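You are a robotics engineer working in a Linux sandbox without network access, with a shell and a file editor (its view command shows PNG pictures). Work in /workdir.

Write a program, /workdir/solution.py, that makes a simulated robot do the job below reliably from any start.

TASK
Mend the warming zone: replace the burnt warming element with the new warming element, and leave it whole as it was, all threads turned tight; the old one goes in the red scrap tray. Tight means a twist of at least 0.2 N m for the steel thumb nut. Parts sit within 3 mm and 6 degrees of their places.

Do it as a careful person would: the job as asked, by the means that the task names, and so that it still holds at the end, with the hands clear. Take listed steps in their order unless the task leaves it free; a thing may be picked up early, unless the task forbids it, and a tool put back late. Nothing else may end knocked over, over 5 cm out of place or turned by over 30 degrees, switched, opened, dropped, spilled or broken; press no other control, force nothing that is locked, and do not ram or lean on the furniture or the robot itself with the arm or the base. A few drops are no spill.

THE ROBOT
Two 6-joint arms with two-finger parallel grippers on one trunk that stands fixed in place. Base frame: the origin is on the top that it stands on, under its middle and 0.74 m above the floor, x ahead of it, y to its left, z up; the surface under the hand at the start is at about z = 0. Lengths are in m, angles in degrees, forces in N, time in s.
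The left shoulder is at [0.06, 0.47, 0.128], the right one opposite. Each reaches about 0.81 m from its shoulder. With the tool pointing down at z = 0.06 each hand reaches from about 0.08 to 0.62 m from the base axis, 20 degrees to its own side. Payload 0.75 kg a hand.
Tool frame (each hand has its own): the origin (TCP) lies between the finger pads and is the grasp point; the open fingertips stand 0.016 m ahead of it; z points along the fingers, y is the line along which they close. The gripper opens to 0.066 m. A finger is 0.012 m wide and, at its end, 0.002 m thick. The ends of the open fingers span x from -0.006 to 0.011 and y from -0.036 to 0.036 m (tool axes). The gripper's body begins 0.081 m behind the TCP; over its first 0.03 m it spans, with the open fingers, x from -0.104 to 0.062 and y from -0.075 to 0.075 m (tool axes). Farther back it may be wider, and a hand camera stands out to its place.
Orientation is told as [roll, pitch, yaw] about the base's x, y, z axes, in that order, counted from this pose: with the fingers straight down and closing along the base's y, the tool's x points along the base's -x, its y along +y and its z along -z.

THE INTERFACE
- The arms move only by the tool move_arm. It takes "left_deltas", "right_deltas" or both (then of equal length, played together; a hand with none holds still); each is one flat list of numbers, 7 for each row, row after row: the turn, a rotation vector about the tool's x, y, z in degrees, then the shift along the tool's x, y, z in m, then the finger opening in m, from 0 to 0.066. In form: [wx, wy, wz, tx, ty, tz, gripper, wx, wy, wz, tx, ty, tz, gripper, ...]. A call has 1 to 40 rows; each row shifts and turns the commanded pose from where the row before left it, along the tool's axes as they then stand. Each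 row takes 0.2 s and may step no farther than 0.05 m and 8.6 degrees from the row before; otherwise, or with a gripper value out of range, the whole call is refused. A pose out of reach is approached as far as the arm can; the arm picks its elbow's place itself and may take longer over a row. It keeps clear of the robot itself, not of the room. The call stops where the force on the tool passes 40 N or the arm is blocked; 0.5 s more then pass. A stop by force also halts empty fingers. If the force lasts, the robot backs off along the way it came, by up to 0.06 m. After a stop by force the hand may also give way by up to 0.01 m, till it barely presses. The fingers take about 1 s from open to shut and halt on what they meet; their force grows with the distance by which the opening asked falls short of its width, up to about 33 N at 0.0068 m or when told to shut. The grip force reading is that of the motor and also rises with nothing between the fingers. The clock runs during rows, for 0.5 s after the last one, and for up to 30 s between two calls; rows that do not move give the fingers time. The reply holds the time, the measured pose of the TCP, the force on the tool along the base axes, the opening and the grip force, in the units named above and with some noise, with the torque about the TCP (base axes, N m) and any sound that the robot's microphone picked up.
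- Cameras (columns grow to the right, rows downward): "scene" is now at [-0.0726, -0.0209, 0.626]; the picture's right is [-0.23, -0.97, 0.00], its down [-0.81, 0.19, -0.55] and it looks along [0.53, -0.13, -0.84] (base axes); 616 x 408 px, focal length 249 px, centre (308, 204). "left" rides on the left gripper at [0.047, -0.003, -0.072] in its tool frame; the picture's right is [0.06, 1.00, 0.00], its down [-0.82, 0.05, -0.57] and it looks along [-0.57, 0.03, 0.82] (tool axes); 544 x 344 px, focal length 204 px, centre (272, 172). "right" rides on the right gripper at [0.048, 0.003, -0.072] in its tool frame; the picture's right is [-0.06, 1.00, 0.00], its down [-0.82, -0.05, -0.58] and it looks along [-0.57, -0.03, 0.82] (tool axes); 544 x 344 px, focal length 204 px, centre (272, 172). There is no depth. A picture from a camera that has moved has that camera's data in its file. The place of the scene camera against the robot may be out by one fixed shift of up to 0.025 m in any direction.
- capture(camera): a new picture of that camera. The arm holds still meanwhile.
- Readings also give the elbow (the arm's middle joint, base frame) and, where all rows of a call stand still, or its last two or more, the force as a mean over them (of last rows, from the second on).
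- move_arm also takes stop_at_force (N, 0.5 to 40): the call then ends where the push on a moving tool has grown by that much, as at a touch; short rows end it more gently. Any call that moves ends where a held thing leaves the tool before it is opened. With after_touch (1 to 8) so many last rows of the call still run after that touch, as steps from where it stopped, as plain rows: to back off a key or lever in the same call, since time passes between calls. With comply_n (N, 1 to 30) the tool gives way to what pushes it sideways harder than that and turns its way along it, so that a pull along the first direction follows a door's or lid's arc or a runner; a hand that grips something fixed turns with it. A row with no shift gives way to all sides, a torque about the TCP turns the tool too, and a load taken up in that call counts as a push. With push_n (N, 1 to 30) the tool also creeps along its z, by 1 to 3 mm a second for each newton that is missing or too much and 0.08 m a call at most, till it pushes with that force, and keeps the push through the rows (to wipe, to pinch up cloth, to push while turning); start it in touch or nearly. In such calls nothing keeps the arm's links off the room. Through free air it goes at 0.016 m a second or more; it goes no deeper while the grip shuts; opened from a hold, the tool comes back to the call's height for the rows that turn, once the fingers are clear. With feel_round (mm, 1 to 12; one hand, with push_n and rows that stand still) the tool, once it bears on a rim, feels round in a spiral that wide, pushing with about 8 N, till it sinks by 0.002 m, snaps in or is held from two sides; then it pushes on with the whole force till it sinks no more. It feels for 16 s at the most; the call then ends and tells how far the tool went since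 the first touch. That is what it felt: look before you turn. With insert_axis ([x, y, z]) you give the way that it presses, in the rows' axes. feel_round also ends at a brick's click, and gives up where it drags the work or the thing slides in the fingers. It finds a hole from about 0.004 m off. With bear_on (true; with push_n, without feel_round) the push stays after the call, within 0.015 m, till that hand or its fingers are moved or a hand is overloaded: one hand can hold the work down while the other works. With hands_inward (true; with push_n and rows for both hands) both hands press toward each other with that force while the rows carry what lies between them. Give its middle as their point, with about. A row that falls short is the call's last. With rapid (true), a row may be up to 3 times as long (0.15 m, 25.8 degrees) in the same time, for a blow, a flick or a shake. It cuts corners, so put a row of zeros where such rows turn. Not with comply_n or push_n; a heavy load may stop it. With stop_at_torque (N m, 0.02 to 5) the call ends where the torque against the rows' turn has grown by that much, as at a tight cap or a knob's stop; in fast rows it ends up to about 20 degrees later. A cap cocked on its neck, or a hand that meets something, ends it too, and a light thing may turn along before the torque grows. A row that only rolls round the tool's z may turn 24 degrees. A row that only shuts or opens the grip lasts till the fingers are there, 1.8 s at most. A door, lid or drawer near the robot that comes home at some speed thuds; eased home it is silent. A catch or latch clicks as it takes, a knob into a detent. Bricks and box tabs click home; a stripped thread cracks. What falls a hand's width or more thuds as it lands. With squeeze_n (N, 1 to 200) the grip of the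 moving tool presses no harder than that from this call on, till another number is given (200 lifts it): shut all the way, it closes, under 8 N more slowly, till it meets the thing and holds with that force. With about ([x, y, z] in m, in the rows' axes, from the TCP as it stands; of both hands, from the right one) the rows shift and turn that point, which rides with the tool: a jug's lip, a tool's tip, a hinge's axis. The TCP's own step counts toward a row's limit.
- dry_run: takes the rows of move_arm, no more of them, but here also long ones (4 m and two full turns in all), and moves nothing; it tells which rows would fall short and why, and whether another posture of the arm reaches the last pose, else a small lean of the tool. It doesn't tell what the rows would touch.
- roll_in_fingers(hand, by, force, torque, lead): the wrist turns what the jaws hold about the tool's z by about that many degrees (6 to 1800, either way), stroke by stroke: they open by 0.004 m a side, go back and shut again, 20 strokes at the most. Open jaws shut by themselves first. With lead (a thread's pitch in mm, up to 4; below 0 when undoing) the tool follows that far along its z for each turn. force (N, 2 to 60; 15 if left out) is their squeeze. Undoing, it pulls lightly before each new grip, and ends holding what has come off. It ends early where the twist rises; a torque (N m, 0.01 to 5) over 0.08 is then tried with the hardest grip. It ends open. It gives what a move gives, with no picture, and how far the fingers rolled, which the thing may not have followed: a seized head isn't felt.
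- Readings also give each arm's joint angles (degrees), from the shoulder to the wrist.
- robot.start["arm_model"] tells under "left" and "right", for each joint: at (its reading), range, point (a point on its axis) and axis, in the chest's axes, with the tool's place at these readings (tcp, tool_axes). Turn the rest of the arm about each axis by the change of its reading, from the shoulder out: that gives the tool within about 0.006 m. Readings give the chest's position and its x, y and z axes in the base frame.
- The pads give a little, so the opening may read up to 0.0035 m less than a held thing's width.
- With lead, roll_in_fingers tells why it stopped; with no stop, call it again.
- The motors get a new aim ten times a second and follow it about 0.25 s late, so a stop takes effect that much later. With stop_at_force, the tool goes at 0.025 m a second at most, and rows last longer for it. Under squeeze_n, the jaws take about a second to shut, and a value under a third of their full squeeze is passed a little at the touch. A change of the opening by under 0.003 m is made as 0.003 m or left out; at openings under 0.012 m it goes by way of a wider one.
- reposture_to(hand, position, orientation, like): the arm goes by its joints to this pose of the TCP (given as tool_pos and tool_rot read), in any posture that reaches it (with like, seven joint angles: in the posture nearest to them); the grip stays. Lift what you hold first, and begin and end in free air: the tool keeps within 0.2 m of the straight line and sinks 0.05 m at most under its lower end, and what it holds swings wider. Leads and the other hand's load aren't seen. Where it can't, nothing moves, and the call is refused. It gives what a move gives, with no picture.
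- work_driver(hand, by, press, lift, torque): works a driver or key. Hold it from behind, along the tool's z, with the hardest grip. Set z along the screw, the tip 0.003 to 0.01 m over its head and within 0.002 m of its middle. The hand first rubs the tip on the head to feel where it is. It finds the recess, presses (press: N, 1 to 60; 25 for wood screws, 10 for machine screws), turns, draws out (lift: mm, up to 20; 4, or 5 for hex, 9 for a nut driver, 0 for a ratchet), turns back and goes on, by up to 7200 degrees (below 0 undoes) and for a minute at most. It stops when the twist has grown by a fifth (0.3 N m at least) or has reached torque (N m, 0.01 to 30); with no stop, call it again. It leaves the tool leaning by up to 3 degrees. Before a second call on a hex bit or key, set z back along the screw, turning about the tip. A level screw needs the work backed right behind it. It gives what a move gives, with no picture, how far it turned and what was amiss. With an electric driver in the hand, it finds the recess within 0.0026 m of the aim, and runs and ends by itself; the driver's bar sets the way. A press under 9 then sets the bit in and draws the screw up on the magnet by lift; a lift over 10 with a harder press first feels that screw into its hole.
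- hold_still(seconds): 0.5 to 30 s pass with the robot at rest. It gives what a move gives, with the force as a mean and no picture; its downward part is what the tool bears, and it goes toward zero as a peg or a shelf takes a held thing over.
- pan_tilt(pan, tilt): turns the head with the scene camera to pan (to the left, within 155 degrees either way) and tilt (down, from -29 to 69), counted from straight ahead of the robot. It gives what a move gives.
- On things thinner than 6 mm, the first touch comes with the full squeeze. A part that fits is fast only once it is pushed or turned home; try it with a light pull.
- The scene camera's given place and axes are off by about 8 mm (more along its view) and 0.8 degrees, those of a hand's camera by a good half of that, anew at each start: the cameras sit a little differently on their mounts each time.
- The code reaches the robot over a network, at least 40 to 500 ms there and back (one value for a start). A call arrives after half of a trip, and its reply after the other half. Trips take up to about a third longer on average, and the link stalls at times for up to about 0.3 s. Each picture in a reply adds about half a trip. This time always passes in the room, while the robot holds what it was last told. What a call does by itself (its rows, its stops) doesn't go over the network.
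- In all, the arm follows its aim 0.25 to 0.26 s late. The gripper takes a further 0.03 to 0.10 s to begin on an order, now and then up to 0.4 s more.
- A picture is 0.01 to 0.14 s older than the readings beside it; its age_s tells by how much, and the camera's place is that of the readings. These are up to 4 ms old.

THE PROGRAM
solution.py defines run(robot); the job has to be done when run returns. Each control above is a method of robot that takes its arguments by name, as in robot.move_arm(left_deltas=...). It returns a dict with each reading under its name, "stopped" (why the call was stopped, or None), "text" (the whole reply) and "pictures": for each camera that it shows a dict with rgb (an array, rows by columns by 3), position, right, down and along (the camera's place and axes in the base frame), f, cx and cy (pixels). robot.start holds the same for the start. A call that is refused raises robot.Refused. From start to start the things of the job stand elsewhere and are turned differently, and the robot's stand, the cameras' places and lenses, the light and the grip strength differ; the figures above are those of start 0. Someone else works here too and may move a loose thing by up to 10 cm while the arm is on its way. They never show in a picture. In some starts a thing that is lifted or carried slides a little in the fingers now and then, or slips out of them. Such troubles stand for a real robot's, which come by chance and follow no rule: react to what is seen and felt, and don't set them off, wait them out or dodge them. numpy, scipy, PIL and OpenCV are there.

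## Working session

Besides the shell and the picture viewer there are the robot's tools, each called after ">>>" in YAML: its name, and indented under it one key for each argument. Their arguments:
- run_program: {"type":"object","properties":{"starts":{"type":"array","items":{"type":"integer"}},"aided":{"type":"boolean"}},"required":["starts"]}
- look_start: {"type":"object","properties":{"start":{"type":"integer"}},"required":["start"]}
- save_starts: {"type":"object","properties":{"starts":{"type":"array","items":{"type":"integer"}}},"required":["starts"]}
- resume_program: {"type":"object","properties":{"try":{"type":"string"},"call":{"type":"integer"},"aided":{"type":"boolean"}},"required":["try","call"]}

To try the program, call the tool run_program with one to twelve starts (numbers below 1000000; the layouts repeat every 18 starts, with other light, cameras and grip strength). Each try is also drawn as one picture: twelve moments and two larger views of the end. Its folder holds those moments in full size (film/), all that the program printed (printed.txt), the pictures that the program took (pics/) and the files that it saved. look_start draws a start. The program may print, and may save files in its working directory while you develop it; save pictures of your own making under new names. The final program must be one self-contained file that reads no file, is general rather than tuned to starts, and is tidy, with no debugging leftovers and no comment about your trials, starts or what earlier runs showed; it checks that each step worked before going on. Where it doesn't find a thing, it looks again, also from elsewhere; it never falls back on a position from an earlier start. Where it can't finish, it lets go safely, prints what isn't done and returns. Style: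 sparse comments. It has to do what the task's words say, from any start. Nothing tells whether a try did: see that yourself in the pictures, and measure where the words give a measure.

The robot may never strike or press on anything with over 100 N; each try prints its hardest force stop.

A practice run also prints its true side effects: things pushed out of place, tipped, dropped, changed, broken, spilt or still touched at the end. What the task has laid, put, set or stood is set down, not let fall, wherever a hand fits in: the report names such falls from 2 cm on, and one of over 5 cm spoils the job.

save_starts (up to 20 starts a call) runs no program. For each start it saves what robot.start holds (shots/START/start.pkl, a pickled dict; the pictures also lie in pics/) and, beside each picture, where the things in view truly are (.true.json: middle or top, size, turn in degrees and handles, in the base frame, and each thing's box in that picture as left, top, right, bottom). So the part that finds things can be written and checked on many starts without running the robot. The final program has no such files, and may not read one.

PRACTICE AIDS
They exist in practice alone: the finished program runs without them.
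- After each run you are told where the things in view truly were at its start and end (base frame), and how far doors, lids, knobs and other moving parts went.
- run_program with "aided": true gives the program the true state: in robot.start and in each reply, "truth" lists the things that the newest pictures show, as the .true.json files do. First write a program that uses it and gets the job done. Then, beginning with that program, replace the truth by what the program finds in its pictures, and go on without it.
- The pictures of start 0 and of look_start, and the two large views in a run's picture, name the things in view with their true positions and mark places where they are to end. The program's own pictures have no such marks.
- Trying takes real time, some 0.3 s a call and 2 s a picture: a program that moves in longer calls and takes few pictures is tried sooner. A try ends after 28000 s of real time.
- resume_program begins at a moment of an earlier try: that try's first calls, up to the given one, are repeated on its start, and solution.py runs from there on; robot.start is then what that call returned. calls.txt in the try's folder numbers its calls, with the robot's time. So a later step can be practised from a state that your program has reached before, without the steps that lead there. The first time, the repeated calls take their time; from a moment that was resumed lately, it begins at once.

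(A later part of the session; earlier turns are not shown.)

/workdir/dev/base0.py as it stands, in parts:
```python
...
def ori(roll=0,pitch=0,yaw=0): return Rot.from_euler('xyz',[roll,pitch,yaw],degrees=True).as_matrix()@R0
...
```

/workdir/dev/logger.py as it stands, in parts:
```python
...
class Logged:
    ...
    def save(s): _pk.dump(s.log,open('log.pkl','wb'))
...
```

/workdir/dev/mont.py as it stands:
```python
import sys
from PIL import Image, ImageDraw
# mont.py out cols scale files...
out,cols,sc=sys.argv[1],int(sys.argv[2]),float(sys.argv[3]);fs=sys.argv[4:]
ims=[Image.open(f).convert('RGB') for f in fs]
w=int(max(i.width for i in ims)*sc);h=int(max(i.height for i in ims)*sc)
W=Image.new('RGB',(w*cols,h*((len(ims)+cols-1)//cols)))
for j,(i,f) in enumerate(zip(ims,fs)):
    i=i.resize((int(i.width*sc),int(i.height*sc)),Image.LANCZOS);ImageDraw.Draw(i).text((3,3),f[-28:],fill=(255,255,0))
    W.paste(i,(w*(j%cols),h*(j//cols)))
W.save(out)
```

```bash
cd /workdir; cat > dev/util.py <<'EOF'
import pickle, cv2, numpy as np
def load(run):
    log=pickle.load(open(f'/workdir/runs/{run}/log.pkl','rb'))
    for e in log:
        if e[0]!='note':
            for v in e[2]['pictures'].values(): v['rgb']=cv2.imdecode(v['rgb'],1)
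    return log
def pics(log):
    out=[];last=log[0][2]
    for e in log:
        if e[0]=='note': continue
        if 'left_tool_pos' in e[2]: last=e[2]
        if e[0]=='capture':
            for k,v in e[2]['pictures'].items(): out.append((k,v,{**last,**e[2]}))
    return out
EOF
cat > /tmp/t.py <<'EOF'
import sys; sys.path.insert(0,'/workdir/dev')
from util import *; from base0 import *
np.set_printoptions(suppress=True,precision=2,linewidth=200)
log=load('003_start0');st=log[0][2]
print([k for k in [e for e in log if e[0]=='capture'][0][2]])
J=[0,1,3,4,5,6]
def fk(side,q):
    m=st['arm_model'][side];p=np.array(m['tcp']);R=np.array(m['tool_axes']).T
    for k in range(5,-1,-1):
        j=J[k];r=Rot.from_rotvec(np.array(m['axis'][j])*(q[k]-m['at'][j]),degrees=True).as_matrix();c=np.array(m['point'][j])
        p=c+r@(p-c);R=r@R
    return p+st['chest position'],R
def ik(side,p,R,q):
    q=np.array(q,float)
    def e(q):
        a,B=fk(side,q);return np.r_[a-p,Rot.from_matrix(B@R.T).as_rotvec()]
    for i in range(4):
        e0=e(q);Jm=np.array([(e(q+d*1e-3)-e0)/1e-3 for d in np.eye(6)]).T
        q=q-np.linalg.solve(Jm,e0)
    return q
n=0
for i,e in enumerate(log):
    if e[0]=='note':
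        side,p,R=e[2];r=log[i-1][2];q=np.array(r[side+'_joint angles'])[J]
        pm,Rm=np.array(r[side+'_tool_pos']),ori(*r[side+'_tool_rot'])
        a,B=fk(side,q);qm=ik(side,pm,Rm,q);qc=ik(side,p,R,q)
        n+=1
        if side=='left' and (n<20 or 37<n<84): print(n,p*1e3,'fk',((a-pm)*1e3).round(1),'err',((pm-p)*1e3).round(1),'dq',qm-qc)
EOF
python3 /tmp/t.py
```

```text
['stopped', 'text', 'taken', 'truth', 'pictures', 'call']
2 [283. 110. 150.] fk [ 0.3 -0.1  0.4] err [ 3.7 -1.8  6.6] dq [-0.29 -0.04 -1.22 -0.02  0.54 -0.28]
3 [287. 110. 150.] fk [-0.2 -0.3  0. ] err [ 0.9 -1.4  4.7] dq [ 0.02 -0.17 -0.66 -0.04  0.34  0.02]
4 [291. 110. 150.] fk [-0.2 -0.2  0.3] err [-0.5  0.1  3.7] dq [ 0.05 -0.43 -0.09 -0.01  0.16  0.15]
5 [295. 110. 150.] fk [0.6 0.1 0.2] err [-1.6  0.9  3.8] dq [ 0.09 -0.74  0.33  0.05 -0.04  0.18]
6 [299. 110. 150.] fk [ 0.1  0.4 -0.2] err [-1.7  0.9  3.8] dq [ 0.1  -0.75  0.35  0.05 -0.05  0.09]
7 [303. 110. 150.] fk [ 0.2 -0.2 -0.2] err [-2.3  0.3  3.7] dq [ 0.2  -0.72  0.33  0.06 -0.06  0.19]
8 [307. 110. 150.] fk [0.4 0.4 0. ] err [-1.4  0.2  2.8] dq [ 0.11 -0.58  0.3   0.06 -0.17  0.2 ]
9 [303. 110. 150.] fk [ 0.1 -0.2  0.1] err [ 1.3 -0.9  2.5] dq [-0.08 -0.04 -0.43  0.    0.1  -0.08]
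10 [299. 110. 150.] fk [ 0.3  0.4 -0.4] err [ 1.1 -1.  -0.1] dq [-0.06  0.37 -0.53  0.03  0.29 -0.07]
11 [295. 110. 150.] fk [ 0.6  0.5 -0.5] err [ 1.2 -1.  -3.6] dq [-0.08  0.75 -0.39  0.03  0.14 -0.08]
12 [291. 110. 150.] fk [ 0.2 -0.1  0.4] err [ 1.7 -1.3 -5.3] dq [-0.12  1.15 -0.64  0.04  0.35 -0.13]
13 [287. 110. 150.] fk [0.5 0.  0.2] err [ 1.7 -1.2 -7.6] dq [-0.11  1.51 -0.72  0.    0.51 -0.12]
14 [283. 110. 150.] fk [ 0.5 -0.1  0.2] err [ 1.7 -0.4 -8.7] dq [-0.19  1.52 -0.49  0.04  0.42 -0.2 ]
15 [279. 110. 150.] fk [0.2 0.1 0.2] err [ 3.  -1.3 -7.5] dq [-0.26  1.65 -0.92  0.02  0.57 -0.28]
16 [275. 110. 150.] fk [ 0.1  0.3 -0.2] err [ 2.7  0.  -8. ] dq [-0.35  1.52 -0.61  0.07  0.53 -0.27]
17 [271. 110. 150.] fk [0.3 0.2 0.3] err [ 2.3  0.  -7.9] dq [-0.31  1.47 -0.56  0.08  0.52 -0.33]
18 [275. 110. 150.] fk [ 0.3 -0.4  0. ] err [-0.9  0.7 -7.6] dq [0.04 0.95 0.13 0.04 0.22 0.12]
19 [279. 110. 150.] fk [-0.1  0.   0.2] err [-0.9  1.3 -6.2] dq [-0.01  0.65  0.28  0.05  0.15  0.08]
38 [283. 110. 150.] fk [0.2 0.1 0.1] err [-0.4 -0.9 -7.4] dq [ 0.1   1.25 -0.35  0.02  0.41  0.19]
39 [283. 110. 154.] fk [ 0.2  0.1 -0.2] err [ -0.6  -0.6 -11.1] dq [ 0.06  1.34  0.23  0.11 -0.22  0.13]
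40 [283. 110. 158.] fk [-0.  -0.1  0.1] err [ -0.9   0.4 -12.6] dq [ 0.06  1.39  0.46  0.03 -0.18  0.14]
41 [283. 110. 162.] fk [0.4 0.4 0.3] err [ -0.6   0.1 -12.9] dq [ 0.01  1.49  0.37  0.12 -0.14  0.07]
42 [283. 110. 166.] fk [0.3 0.3 0.1] err [ -0.6   0.4 -12.2] dq [ 0.03  1.36  0.42  0.03 -0.12  0.11]
43 [283. 110. 170.] fk [0.4 0.4 0.3] err [ -0.7   0.4 -13.5] dq [ 0.04  1.36  0.67  0.03 -0.36  0.12]
44 [283. 110. 174.] fk [0.6 0.1 0.1] err [ -0.8   0.4 -13.2] dq [ 0.03  1.41  0.54  0.06 -0.15  0.01]
45 [283. 110. 170.] fk [0.8 0.4 0.1] err [-0.6 -0.4 -8.5] dq [ 0.03  1.24 -0.13  0.14  0.38  0.01]
46 [283. 110. 166.] fk [ 0.8  0.4 -0.4] err [ 0.1 -1.5 -4.5] dq [ 0.05  1.05 -0.64  0.09  0.58  0.04]
47 [283. 110. 162.] fk [0.8 0.3 0.3] err [ 0.  -1.3 -3.6] dq [ 0.07  0.9  -0.59  0.06  0.55  0.05]
48 [283. 110. 158.] fk [ 0.2  0.4 -0. ] err [ 0.4 -1.2 -2.9] dq [ 0.03  0.81 -0.6   0.02  0.51  0.02]
49 [283. 110. 154.] fk [ 0.1 -0.1 -0.1] err [ 1.4 -2.   0.1] dq [-0.05  0.65 -0.95  0.07  0.58 -0.06]
50 [283. 110. 150.] fk [-0.1 -0.1  0. ] err [ 1.  -1.1 -0.1] dq [-0.07  0.46 -0.65  0.07  0.46  0.02]
51 [283. 110. 146.] fk [-0.  -0.  -0.4] err [ 0.7 -0.8  0.2] dq [-0.08  0.32 -0.49  0.12  0.37 -0.  ]
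52 [283. 110. 142.] fk [ 0.1  0.  -0.3] err [ 0.7 -1.   1.5] dq [-0.05  0.2  -0.59  0.09  0.44 -0.07]
53 [283. 110. 138.] fk [0.3 0.2 0.1] err [ 0.5 -1.2  2.1] dq [ 0.    0.1  -0.55  0.05  0.37 -0.01]
54 [283. 110. 142.] fk [ 0.3 -0.2 -0. ] err [-0.1  0.1 -1.8] dq [-0.05  0.17  0.1   0.12 -0.08 -0.08]
55 [283. 110. 146.] fk [ 0.6  0.1 -0.2] err [-0.7  0.4 -4.1] dq [ 0.03  0.35  0.29  0.05 -0.15  0.02]
56 [283. 110. 150.] fk [ 0.2 -0.   0.6] err [-0.4  0.7 -5.6] dq [-0.04  0.48  0.41  0.08 -0.25 -0.06]
57 [283. 110. 150.] fk [ 0.2 -0.2 -0.3] err [0.3 2.5 1.9] dq [-0.14 -0.66  0.59 -0.16 -0.25 -0.01]
58 [283. 110. 150.] fk [0.6 0.2 0.1] err [0.  1.7 2.8] dq [-0.13 -0.67  0.43  0.03 -0.2  -0.03]
59 [283. 110. 150.] fk [ 0.3 -0.1  0.2] err [ 0.9 -0.8 -1.7] dq [ 0.09  0.48 -0.36 -0.29  0.17  0.24]
60 [283. 110. 150.] fk [ 0.4  0.2 -0.1] err [ 0.6 -1.2 -9.4] dq [ 0.2   1.54 -0.39 -0.39  0.25  0.47]
61 [283. 110. 150.] fk [-0.  -0.1  0.1] err [-0.4  1.1 -7.2] dq [ 0.03  0.69  0.41 -0.14 -0.13  0.22]
62 [283. 110. 150.] fk [-0.   0.1 -0.1] err [ 0.1  1.5 -1.6] dq [-0.05 -0.01  0.33 -0.16 -0.08  0.16]
63 [283. 110. 150.] fk [0.4 0.1 0.2] err [ 1.9 -0.5 -2.7] dq [-0.24  0.74 -0.54  0.12  0.35 -0.06]
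64 [283. 110. 150.] fk [ 0.6  0.4 -0.5] err [ 0.3 -0.8 -7.3] dq [-0.07  1.37 -0.55  0.19  0.59  0.09]
65 [283. 110. 150.] fk [0.2 0.  0.3] err [ 0.4  0.  -8.3] dq [-0.03  1.33 -0.3  -0.04  0.44 -0.22]
66 [283. 110. 150.] fk [ 0.3 -0.1  0.6] err [ 0.5 -0.2 -8.2] dq [-0.03  1.13 -0.03 -0.03  0.02 -0.23]
67 [283. 110. 150.] fk [ 0.2  0.2 -0.1] err [ 0.3 -0.2 -8. ] dq [ 0.    1.1  -0.03 -0.05  0.04  0.51]
68 [283. 110. 150.] fk [ 0.1  0.1 -0.1] err [ 0.4  0.  -7.3] dq [-0.03  0.99 -0.01 -0.04  0.04  0.28]
69 [260.  15. 170.] fk [-0.2  0.   0.4] err [2.  2.4 3.3] dq [-0.28 -0.55  0.28 -0.1   0.   -0.19]
70 [240.  60. 140.] fk [0.6 0.1 0.7] err [  0.3   0.2 -11.1] dq [ 0.06  1.57 -0.23 -0.24  0.36  0.29]
71 [283.  80. 150.] fk [ 0.  -0.   0.3] err [-1.4 -0.6 -8.5] dq [ 0.24  1.07  0.03 -0.1   0.11  0.56]
72 [283. 110. 120.] fk [ 0.3  0.1 -0. ] err [-0.9 -2.  -9.3] dq [ 0.3   1.58 -0.49 -0.11  0.24  0.63]
73 [283. 110. 120.] fk [ 0.3 -0.   0.4] err [-0.5 -0.9 -9.2] dq [ 0.08  1.42 -0.26  0.09  0.14 -0.24]
74 [283. 110. 120.] fk [-0.3 -0.1  0. ] err [ 0.7  0.2 -8.6] dq [ 0.    1.32 -0.23 -0.21  0.2   0.16]
75 [283. 110. 120.] fk [0.5 0.2 0.5] err [-0.4 -0.2 -8.3] dq [ 0.15  1.29 -0.25 -0.21  0.28 -0.08]
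76 [283. 110. 120.] fk [0.2 0.  0.1] err [ 1.   0.2 -7.2] dq [  -0.25    1.17   -0.29    0.27    0.2  -103.02]
77 [330.  30. 140.] fk [-0.  0.  0.] err [-132.3   53.9   -9.7] dq [ 11.9  -21.01  35.09   0.05 -12.92 -90.1 ]
78 [283. 180. 140.] fk [ 0.2 -0.2 -0. ] err [-14.2 -89.1   2.1] dq [  20.05   35.47  -54.26  -31.26   51.16 -111.21]
79 [283. 160.  70.] fk [-0.3  0.2  0.2] err [-13.3 -77.    4.7] dq [ 21.88  36.45 -68.27 -65.71  64.85 -74.39]
80 [283. 160. 140.] fk [ 0.5  0.  -0.1] err [-23.9 -53.  -17.4] dq [  16.97   31.25  -44.55  -30.42   49.22 -114.91]
81 [220. 110. 140.] fk [-0.1  0.  -0.1] err [ 40.9  -2.1 -16.8] dq [-25.22  19.43 -30.32  45.11  27.95  76.92]
82 [230. 110.  70.] fk [ 0.2 -0.2 -0.3] err [ 32.3 -11.8  19.9] dq [-27.32  19.18 -44.55  61.2   39.57  58.82]
83 [220. 110. 150.] fk [ 0.  -0.2  0.2] err [ 42.3   1.9 -14.5] dq [-10.14  -6.38  13.52  11.98 -24.06 105.14]
```

```bash
cd /workdir; P=runs/003_start0/pics; ls $P/*.png | xargs -n1 basename | tr '\n' ' '; python3 dev/mont.py /tmp/a.png 6 0.6 $(ls $P/*.png | tail -n +4 | head -36)
```

```text
000_left.png 000_right.png 000_scene.png 089_left.png 092_left.png 094_left.png 097_left.png 099_left.png 102_left.png 104_left.png 107_left.png 109_left.png 111_left.png 114_left.png 116_left.png 118_left.png 120_left.png 123_left.png 126_left.png 129_left.png 131_left.png 133_left.png 136_left.png 138_left.png 217_right.png 219_right.png 221_right.png 223_right.png 226_right.png 228_right.png 230_right.png 232_right.png 234_right.png 237_right.png 239_right.png 241_right.png 244_right.png 246_right.png 248_right.png 251_right.png 253_right.png 255_right.png 
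```

View /tmp/a.png

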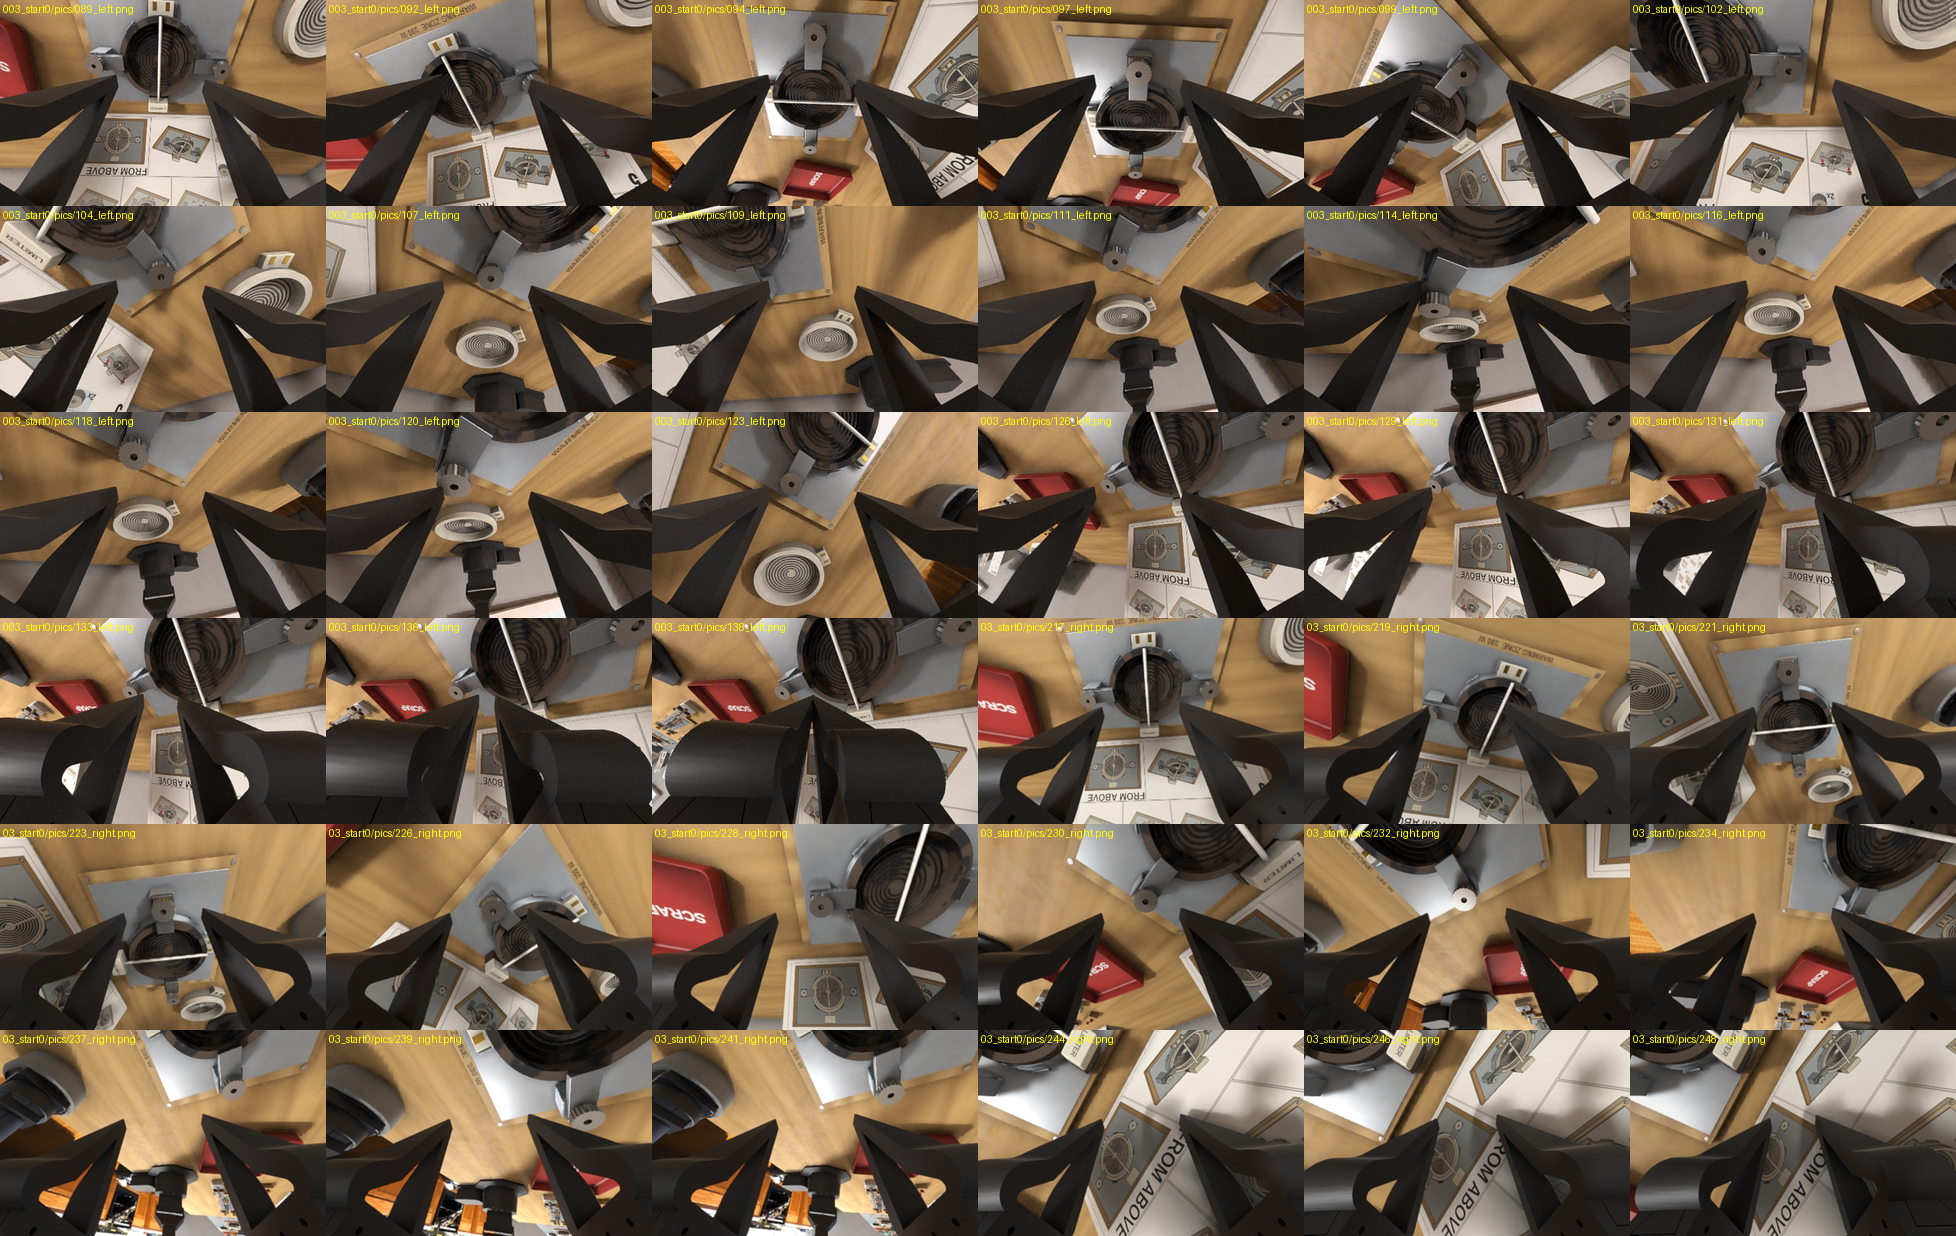

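```bash
cd /workdir; cat > dev/zoom.py <<'EOF'
import sys
from PIL import Image, ImageDraw
# zoom.py out scale cols file:x0,y0,x1,y1 ...
out,sc,cols=sys.argv[1],int(sys.argv[2]),int(sys.argv[3]);ims=[]
for a in sys.argv[4:]:
    f,b=a.split(':');b=[int(v) for v in b.split(',')]
    i=Image.open(f).convert('RGB').crop(b);i=i.point(lambda v:255*(v/255)**0.7);i=i.resize((i.width*sc,i.height*sc),Image.BICUBIC);d=ImageDraw.Draw(i)
    st=20 if sc<5 else 10
    for x in range((b[0]//st+1)*st,b[2],st):
        d.text(((x-b[0])*sc-8,0),str(x),fill=(255,255,0))
        for y in range((b[1]//st+1)*st,b[3],st): d.ellipse([(x-b[0])*sc-1,(y-b[1])*sc-1,(x-b[0])*sc+1,(y-b[1])*sc+1],fill=(0,255,0))
    for y in range((b[1]//st+1)*st,b[3],st): d.text((0,(y-b[1])*sc-5),str(y),fill=(255,255,0))
    ims.append(i)
w=max(i.width for i in ims);h=max(i.height for i in ims)
W=Image.new('RGB',(w*cols,h*((len(ims)+cols-1)//cols)))
for j,i in enumerate(ims): W.paste(i,(w*(j%cols),h*(j//cols)))
W.save(out)
EOF
P=runs/003_start0/pics; Q=runs/002_start0/pics; python3 dev/zoom.py /tmp/a.png 4 3 $P/114_left.png:160,30,320,200 $P/120_left.png:150,0,310,170 $P/239_right.png:380,0,540,170 $Q/020_left.png:150,60,310,230 $Q/017_left.png:260,20,420,190 $P/099_left.png:190,40,350,210
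```

```text
(no output)
```

View /tmp/a.png

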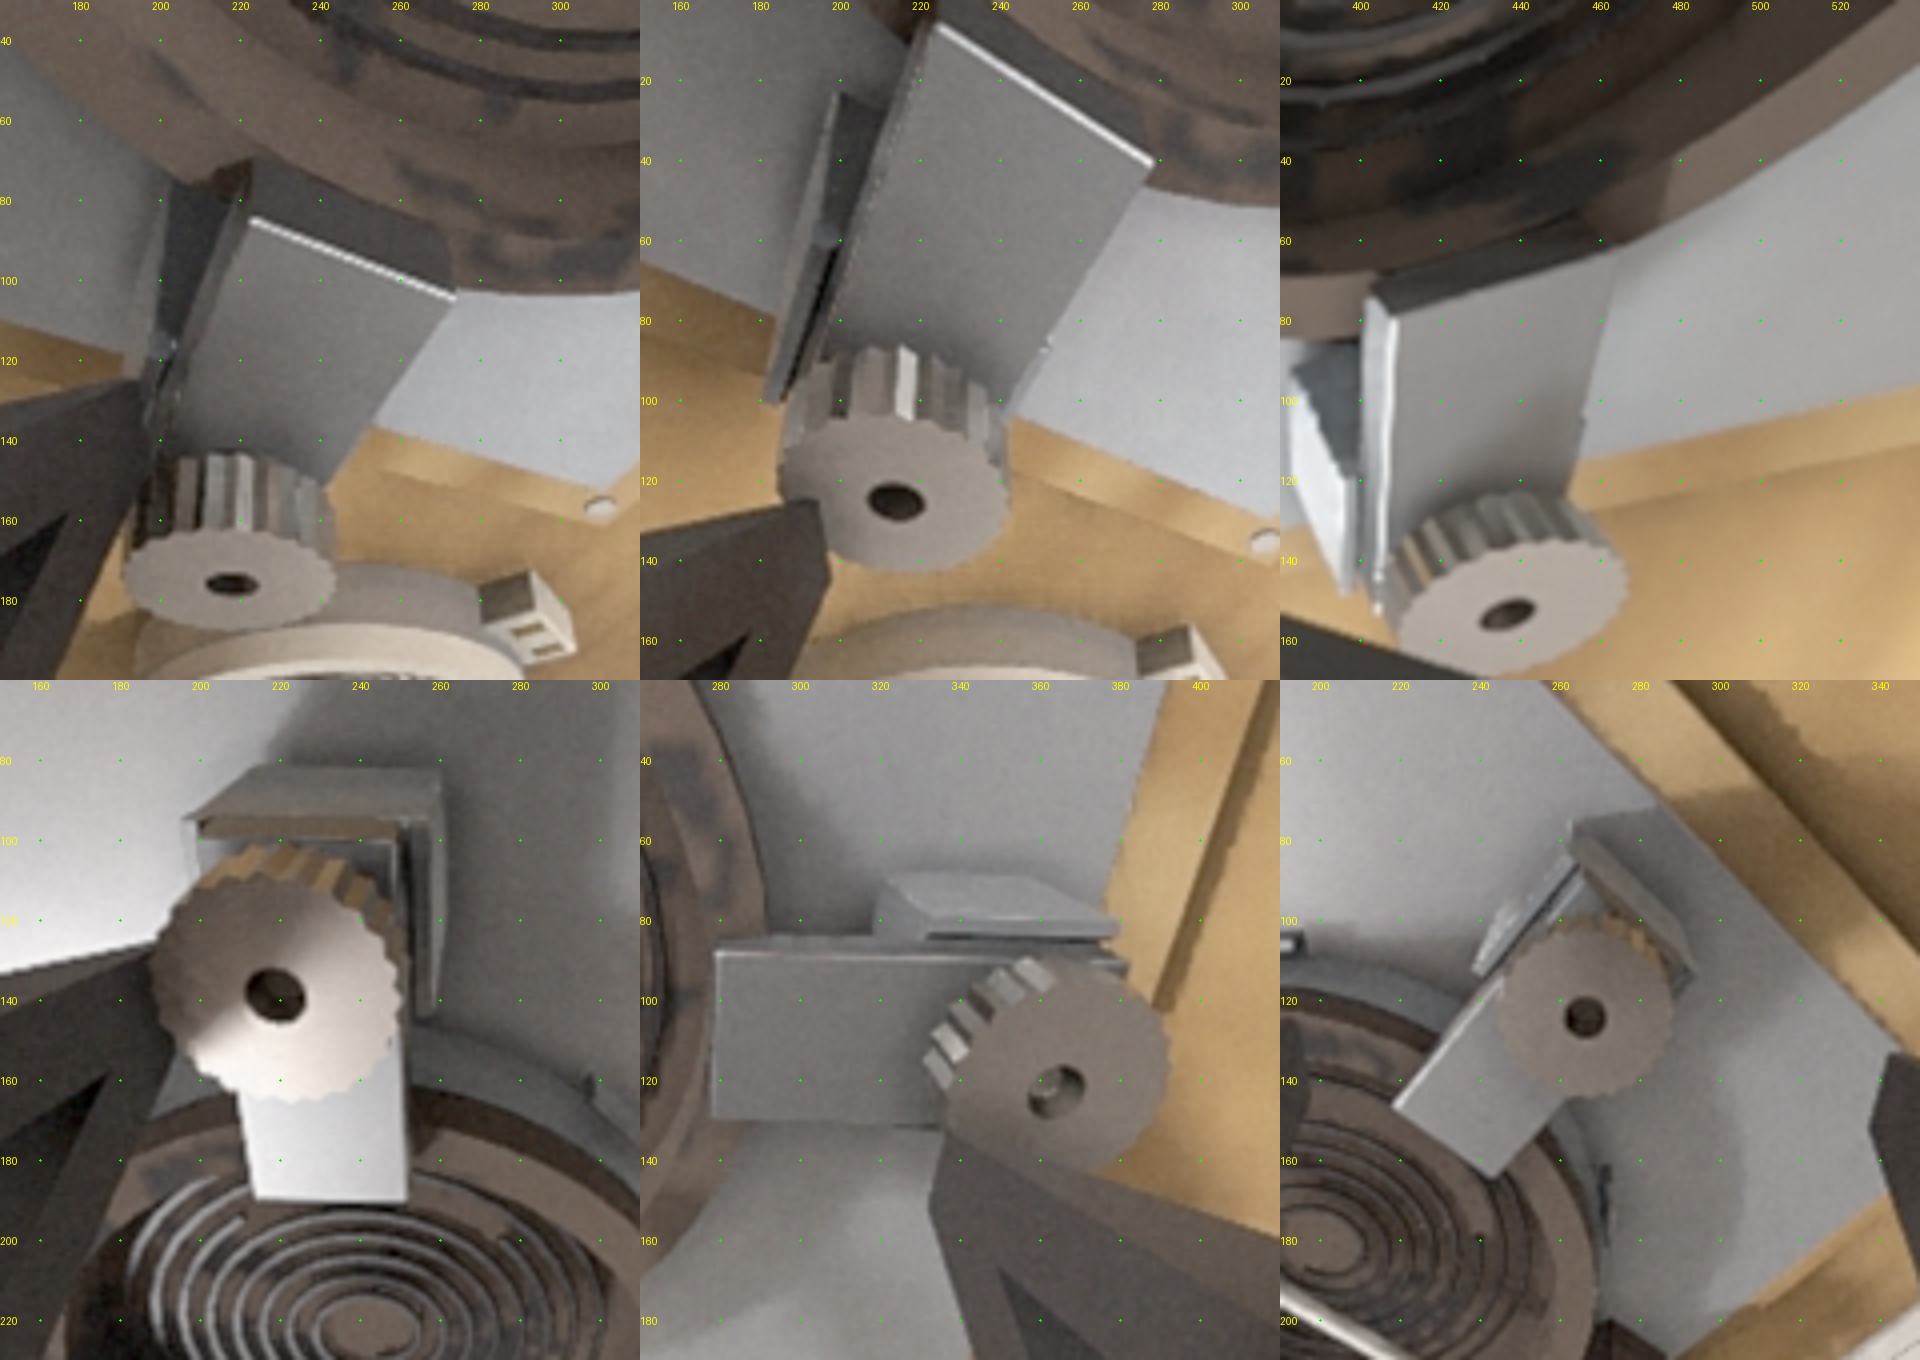

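```bash
cd /workdir; cat > /tmp/t.py <<'EOF'
import json,cv2,numpy as np
from PIL import Image,ImageDraw
def rect(f,z,c=(0.283,0.015),half=0.16,s=3000):
    j=json.load(open(f+'.json'));im=np.array(Image.open(f+'.png').convert('RGB'))
    n=int(2*half*s);v,u=np.mgrid[:n,:n]
    P=np.stack([c[0]+half-v/s,c[1]+half-u/s,0*u+z],-1)-j['position']
    Q=P@np.array([j['right'],j['down'],j['along']]).T
    o=cv2.remap(im,(Q[...,0]/Q[...,2]*j['f']+j['cx']-.5).astype('f4'),(Q[...,1]/Q[...,2]*j['f']+j['cy']-.5).astype('f4'),cv2.INTER_CUBIC)
    o=Image.fromarray(o);d=ImageDraw.Draw(o)
    for a in range(-140,141,20):
        d.text(((half-a/1e3)*s,0),str(a),fill=(255,255,0));d.text((0,(half-a/1e3)*s),str(a),fill=(255,255,0))
        for b in range(-140,141,20): x,y=(half-a/1e3)*s,(half-b/1e3)*s;d.ellipse([x-1,y-1,x+1,y+1],fill=(0,255,0))
    return np.array(o)
Image.fromarray(np.hstack([rect('runs/002_start0/pics/047_scene',0.014),rect('runs/003_start0/pics/094_left',0.014)])).save('/tmp/a.png')
EOF
python3 /tmp/t.py
```

```text
(no output)
```

View /tmp/a.png

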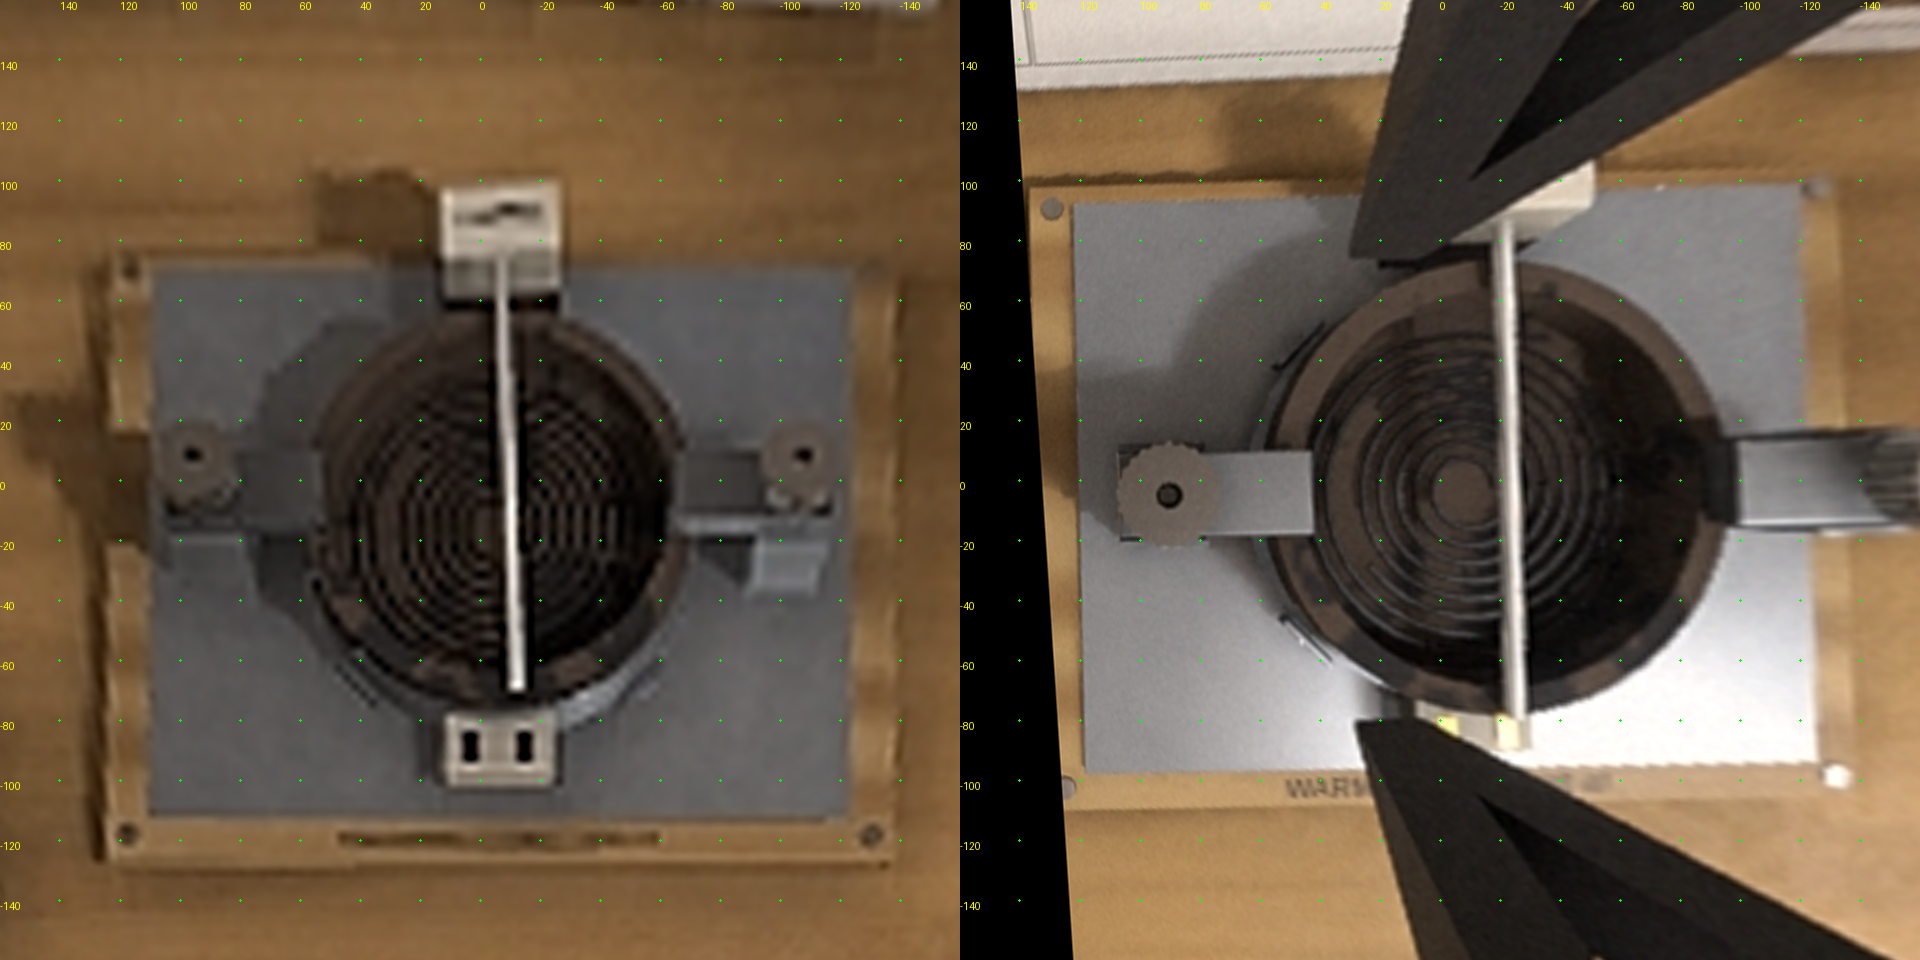

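```bash
cd /workdir; mkdir -p src; cat > src/10_geom.py <<'EOF'
"""Replace the burnt element of the warming zone with the new one."""
import cv2
import numpy as np
from scipy.ndimage import gaussian_filter1d
from scipy.spatial.transform import Rotation

MM = 1e-3
UP = np.array([0.0, 0.0, 1.0])
DOWNWARD = np.diag([-1.0, 1.0, -1.0])


# ---------------------------------------------------------------- geometry

def frame(p=(0, 0, 0), R=None):
    T = np.eye(4)
    T[:3, 3] = p
    if R is not None:
        T[:3, :3] = R
    return T


def euler(roll=0.0, pitch=0.0, yaw=0.0):
    return Rotation.from_euler("xyz", [roll, pitch, yaw], degrees=True).as_matrix()


def at(x=0.0, y=0.0, z=0.0, roll=0.0, pitch=0.0, yaw=0.0):
    """A pose from millimetres and degrees."""
    return frame(np.array([x, y, z]) * MM, euler(roll, pitch, yaw))


def inv(T):
    return frame(-T[:3, :3].T @ T[:3, 3], T[:3, :3].T)


def apply(T, points):
    return np.asarray(points) @ T[:3, :3].T + T[:3, 3]


def unit(v):
    return v / (np.linalg.norm(v, axis=-1, keepdims=True) + 1e-12)


def wrap(angle, period=360.0):
    return (angle + period / 2) % period - period / 2


def yaw_of(T):
    return float(np.degrees(np.arctan2(T[1, 0], T[0, 0])))


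def tilt_of(T):
    return float(np.degrees(np.arccos(np.clip(T[2, 2], -1, 1))))


def rotvec(R):
    return Rotation.from_matrix(R).as_rotvec()


def twist(v):
    """A pose from a shift and a rotation vector."""
    return frame(v[:3], Rotation.from_rotvec(v[3:]).as_matrix())


def untwist(T):
    return np.r_[T[:3, 3], rotvec(T[:3, :3])]


def raised(T, height):
    return frame(UP * height) @ T


class Box:
    def __init__(self, x, y, z, pose=None, n=8, edges="all"):
        span = np.array([x, y, z], float) * MM
        self.half = np.abs(span[:, 1] - span[:, 0]) / 2
        self.pose = (np.eye(4) if pose is None else pose) @ frame(span.mean(1))
        s = (np.arange(n) + 0.5) / n * 1.8 - 0.9
        points, tangents, faces = [], [], []
        for k in range(3):
            i, j = (k + 1) % 3, (k + 2) % 3
            for a in (-1, 1):
                for b in (-1, 1):
                    ni, nj = a * np.eye(3)[i], b * np.eye(3)[j]
                    level = (ni + nj)[2]
                    if edges == "none" or (edges == "top" and level <= 0) or (edges == "upper" and level < 0):
                        continue
                    points += list((ni + nj + s[:, None] * np.eye(3)[k]) * self.half)
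                    tangents += [np.eye(3)[k]] * n
                    faces += [[ni, nj]] * n
        self.points = np.reshape(points, (-1, 3))
        self.tangents = np.reshape(tangents, (-1, 3))
        self.faces = np.reshape(faces, (-1, 2, 3))

    def outline(self, eye):
        facing = np.einsum("nfk,nk->nf", self.faces, unit(eye - self.points))
        return self.points, self.tangents, facing.max(1) > 0.03

    def crossing(self, eye, rays):
        rays = np.where(np.abs(rays) < 1e-9, 1e-9, rays)
        half = self.half - 0.15 * MM
        a, b = (-half - eye) / rays, (half - eye) / rays
        return np.minimum(a, b).max(1), np.maximum(a, b).min(1)

    def hides(self, eye, points):
        near, far = self.crossing(eye, points - eye)
        return (near < far) & (near < 0.995) & (far > 0)


class Cylinder:
    def __init__(self, radius, z, pose=None, n=32, bore=0.0, edges="all", sides=4):
        self.radius, self.bore, self.half = radius * MM, bore * MM, (z[1] - z[0]) * MM / 2
        self.pose = (np.eye(4) if pose is None else pose) @ at(z=(z[0] + z[1]) / 2)
        self.n, self.edges, self.sides = n, edges, sides

    def outline(self, eye):
        rings = {"all": (1, -1), "upper": (1,), "top": (1,), "sides": (), "none": ()}[self.edges]
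        parts = [(np.zeros((0, 3)), np.zeros((0, 3)), np.zeros(0, bool))]
        for end in rings:
            for radius in (self.radius, self.bore)[:1 + (self.bore > 0)]:
                n = self.n if radius > self.radius / 2 else self.n // 2
                a = (np.arange(n) + 0.5) * 2 * np.pi / n
                out = np.c_[np.cos(a), np.sin(a), 0 * a]
                points = out * radius + UP * end * self.half
                seen = np.full(n, eye[2] * end > self.half)
                if radius == self.radius:
                    seen |= (out * (eye - points)).sum(1) > 0
                parts.append((points, np.cross(UP, out), seen))
        if self.edges in ("all", "upper", "sides"):
            off = np.hypot(eye[0], eye[1])
            s = ((np.arange(self.sides) + 0.5) / self.sides * 1.8 - 0.9) * self.half
            for side in (-1, 1):
                a = np.arctan2(eye[1], eye[0]) + side * np.arccos(min(1.0, self.radius / (off + 1e-9)))
                points = self.radius * np.array([np.cos(a), np.sin(a), 0]) + s[:, None] * UP
                parts.append((points, np.tile(UP, (self.sides, 1)), np.full(self.sides, off > 1.3 * self.radius)))
        return [np.concatenate(column) for column in zip(*parts)]

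    def hides(self, eye, points):
        rays = points - eye
        rays[np.abs(rays) < 1e-9] = 1e-9

        def through(radius):
            a, b = (rays[:, :2] ** 2).sum(1), rays[:, :2] @ eye[:2]
            root = np.sqrt(np.maximum(b * b - a * (eye[:2] @ eye[:2] - radius ** 2), 0))
            return (-b - root) / a, (-b + root) / a

        ends = (np.array([[-1], [1]]) * (self.half - 0.15 * MM) - eye[2]) / rays[:, 2]
        enter, leave = through(self.radius - 0.15 * MM)
        near = np.maximum(np.maximum(enter, ends.min(0)), 0)
        far = np.minimum(np.minimum(leave, ends.max(0)), 0.995)
        hit = near < far
        if self.bore:
            enter, leave = through(self.bore + 0.15 * MM)
            hit &= (near < enter) | (far > leave)
        return hit


def outline(solids, pose, eye):
    """Edge samples of a thing in its own frame: points, tangents, and which of them face the eye."""
    parts = []
    for solid in solids:
        points, tangents, seen = solid.outline(apply(inv(pose @ solid.pose), eye))
        parts.append((apply(solid.pose, points), tangents @ solid.pose[:3, :3].T, seen))
    return [np.concatenate(column) for column in zip(*parts)]


def hidden(things, eye, points):
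    mask = np.zeros(len(points), bool)
    for solids, pose in things:
        for solid in solids:
            back = inv(pose @ solid.pose)
            mask |= solid.hides(apply(back, eye), apply(back, points))
    return mask
EOF
cat > dev/cal.py <<'EOF'
import sys,json,glob; sys.path.insert(0,'/workdir/dev')
exec(open('/workdir/src/10_geom.py').read())
from util import *
from PIL import Image,ImageDraw
from scipy.optimize import least_squares
np.set_printoptions(suppress=True,precision=2,linewidth=200)
class V:
    def __init__(s,pic,name=''):
        s.name=name;s.rgb=pic['rgb'];s.f=pic['f'];s.c=np.array([pic['cx'],pic['cy']])-.5
        R=Rotation.from_matrix(np.array([pic['right'],pic['down'],pic['along']]).T).as_matrix()
        s.T0=frame(pic['position'],R);s.T=s.T0.copy();s.img=cv2.GaussianBlur(s.rgb.astype('f4'),(0,0),0.6)
    def proj(s,P,T=None):
        Q=apply(inv(s.T if T is None else T),P);return Q[:,:2]/np.maximum(Q[:,2:],1e-3)*s.f+s.c
    def prof(s,uv,nrm,r):
        t=np.arange(-r-2,r+2.01,.5);tg=nrm[:,::-1]*[1,-1];o=0
        for k in (-1,0,1):
            g=(uv[:,None]+nrm[:,None]*t[None,:,None]+k*tg[:,None]).astype('f4')
            o=o+cv2.remap(s.img,g[...,0],g[...,1],cv2.INTER_CUBIC,borderMode=cv2.BORDER_REPLICATE)/3
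        return t,o
def vfile(f):
    j=json.load(open(f+'.json'));j['rgb']=np.array(Image.open(f+'.png').convert('RGB'));return V(j,f[-24:])
def normals(v,P,T):
    uv=v.proj(P);d=unit(v.proj(P+T*1e-4)-uv);return uv,d[:,::-1]*[1,-1]
def inside(v,uv,m=3):
    h,w=v.rgb.shape[:2];return (uv[:,0]>m)&(uv[:,0]<w-1-m)&(uv[:,1]>m)&(uv[:,1]<h-1-m)
def peak(t,g,w):
    pk=np.zeros_like(g);pk[:,1:-1]=np.where((g[:,1:-1]>g[:,:-2])&(g[:,1:-1]>=g[:,2:]),g[:,1:-1],0)
    i=np.clip((pk*w).argmax(1),1,len(t)-2);k=np.arange(len(g));a,b,c=g[k,i-1],g[k,i],g[k,i+1]
    return t[i]+np.clip(.25*(a-c)/(a-2*b+c-1e-9),-.5,.5),(pk*(w>0.01))[k,i]
def match(v,P,T,r,out=None):
    uv,n=normals(v,P,T)
    if out is not None: n=n*np.sign(((v.proj(P+out*1e-3)-uv)*n).sum(1))[:,None]
    t,o=v.prof(uv,n,r)
    g=np.linalg.norm(gaussian_filter1d(o,1.,axis=1,order=1),axis=2)*2
    w=np.exp(-.5*(t/(r*.6))**2)*(abs(t)<=r)+0*g
    if out is not None:
        ch=(o[...,0]-o[...,2])/(o.sum(2)+10);lum=o.mean(2)
        a,b=np.roll(ch,5,1),np.roll(ch,-5,1)
        w=w*((b-a>.07)&(a<.08)&(np.roll(lum,6,1)>60))
    d,s=peak(t,g,w)
    return uv+n*d[:,None],n,s
def draw(v,things,sc=2,crop=None,extra=None,hide=True):
    im=Image.fromarray(v.rgb).point(lambda x:255*(x/255)**0.75).resize((v.rgb.shape[1]*sc,v.rgb.shape[0]*sc),Image.BICUBIC);d=ImageDraw.Draw(im);eye=v.T[:3,3]
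    cols=[(0,255,0),(255,0,255),(0,255,255),(255,255,0),(255,0,0),(80,80,255)]
    for k,(sol,pose) in enumerate(things):
        P,T,ok=outline(sol,pose,eye);P=apply(pose,P)
        if hide: ok&=~hidden(things,eye,P)
        for x,y in (v.proj(P[ok])+.5)*sc: d.rectangle([x-1,y-1,x,y],fill=cols[k%6])
    if crop: im=im.crop([c*sc for c in crop])
    ImageDraw.Draw(im).text((2,2),v.name,fill=(255,255,0))
    return im
def grid(ims,cols,out='/tmp/a.png'):
    w=max(i.width for i in ims);h=max(i.height for i in ims);W=Image.new('RGB',(w*cols,h*((len(ims)+cols-1)//cols)))
    for j,i in enumerate(ims): W.paste(i,(w*(j%cols),h*(j//cols)))
    W.save(out)
def platefit(v,B,x=(-93,93),y=118,rs=(30,15,8,4,3)):
    pl=[Box(x,(-y,y),(12,14),n=40,edges='top')]
    P,T,ok=outline(pl,B,v.T[:3,3]);out=pl[0].faces.sum(1)*[1,1,0];P=apply(B,P);T=T@B[:3,:3].T;out=out@B[:3,:3].T
    for r in rs:
        m=inside(v,v.proj(P));q,n,s=match(v,P[m],T[m],r,out[m]);k=s>3;T0=v.T.copy()
        def res(a): return np.r_[((v.proj(P[m][k],T0@twist(a))-q[k])*n[k]).sum(1),untwist(inv(v.T0)@T0@twist(a))/np.repeat([.02,.1],3)]
        o=least_squares(res,np.zeros(6),loss='cauchy',f_scale=r/8,x_scale=1e-3);v.T=T0@twist(o.x)
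    return k.sum(),np.median(abs(o.fun))
EOF
cat > /tmp/t.py <<'EOF'
exec(open('/workdir/dev/cal.py').read())
B=at(283,15,0)
fs=[f'/workdir/runs/003_start0/pics/{n}' for n in '089_left 092_left 094_left 097_left 099_left 123_left 217_right 219_right 221_right 223_right 226_right'.split()]+[f'/workdir/runs/002_start0/pics/{n}_left' for n in ('010','013')]
ims=[]
for f in fs:
    v=vfile(f);print(v.name,platefit(v,B),(v.T[:3,3]-v.T0[:3,3])*1e3,np.degrees(rotvec(v.T[:3,:3]@v.T0[:3,:3].T)))
    th=[([Box((-93,93),(-118,118),(12,14),n=40,edges='top')],B),([Cylinder(65,(14,34),n=90),Cylinder(62,(34,44),bore=53,n=90,edges='top'),Box((-81,-65),(-18,18),(20,34))],B),
     ([Cylinder(13,(54,69),at(y=s*95),bore=3) for s in (1,-1)]+[Box((-11,11),(s*55.5,s*106.5),(44,54)) for s in (1,-1)],B),([Box((73,95),(-19,19),(36,56)),Cylinder(2.5,(-63,73),at(z=47,pitch=90),edges='sides',sides=20)],B)]
    ims.append(draw(v,th,crop=(100,0,420,260)))
grid([ims[i] for i in (0,1,2,7,9,11)],3)
EOF
python3 /tmp/t.py
```

```text
003_start0/pics/089_left (np.int64(72), np.float64(0.08815489451134376)) [ 2.22  3.68 -4.83] [ 0.06 -0.36 -1.05]
003_start0/pics/092_left (np.int64(102), np.float64(0.09755937188259657)) [ 4.93  2.52 -4.29] [-0.05  0.05 -1.26]
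003_start0/pics/094_left (np.int64(130), np.float64(0.1598680091689107)) [ 1.38 -3.43 -4.76] [ 0.39 -0.26 -1.23]
003_start0/pics/097_left (np.int64(116), np.float64(0.14450001575635638)) [ 0.89 -4.14 -4.53] [ 0.45 -0.33 -1.37]
003_start0/pics/099_left (np.int64(97), np.float64(0.12633129720532643)) [ 2.41 -0.86 -5.09] [ 0.18 -0.24 -1.37]
003_start0/pics/123_left (np.int64(84), np.float64(0.0882323123656883)) [-2.78 -0.32 -6.23] [ 0.33  0.   -1.22]
03_start0/pics/217_right (np.int64(102), np.float64(0.10975549116909622)) [-2.7  -1.14  0.03] [-1.06  2.07 -1.68]
03_start0/pics/219_right (np.int64(110), np.float64(0.10766896773889739)) [-2.81 -2.34  1.83] [-1.15  2.13 -2.17]
03_start0/pics/221_right (np.int64(126), np.float64(0.11146501220094833)) [-1.16 -9.61 -0.42] [-0.64  2.03 -2.29]
03_start0/pics/223_right (np.int64(110), np.float64(0.1371136682398646)) [-0.72 -8.7   0.26] [-0.64  2.19 -2.48]
03_start0/pics/226_right (np.int64(107), np.float64(0.16198782199004655)) [-6.2  -5.62  0.44] [-0.53  1.56 -2.39]
002_start0/pics/010_left (np.int64(68), np.float64(0.11147301192017094)) [ 2.97  4.42 -3.26] [-0.18 -0.1  -1.35]
002_start0/pics/013_left (np.int64(75), np.float64(0.27305088990280196)) [  7.77 -49.32 -13.66] [13.05  1.59 -0.45]
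```

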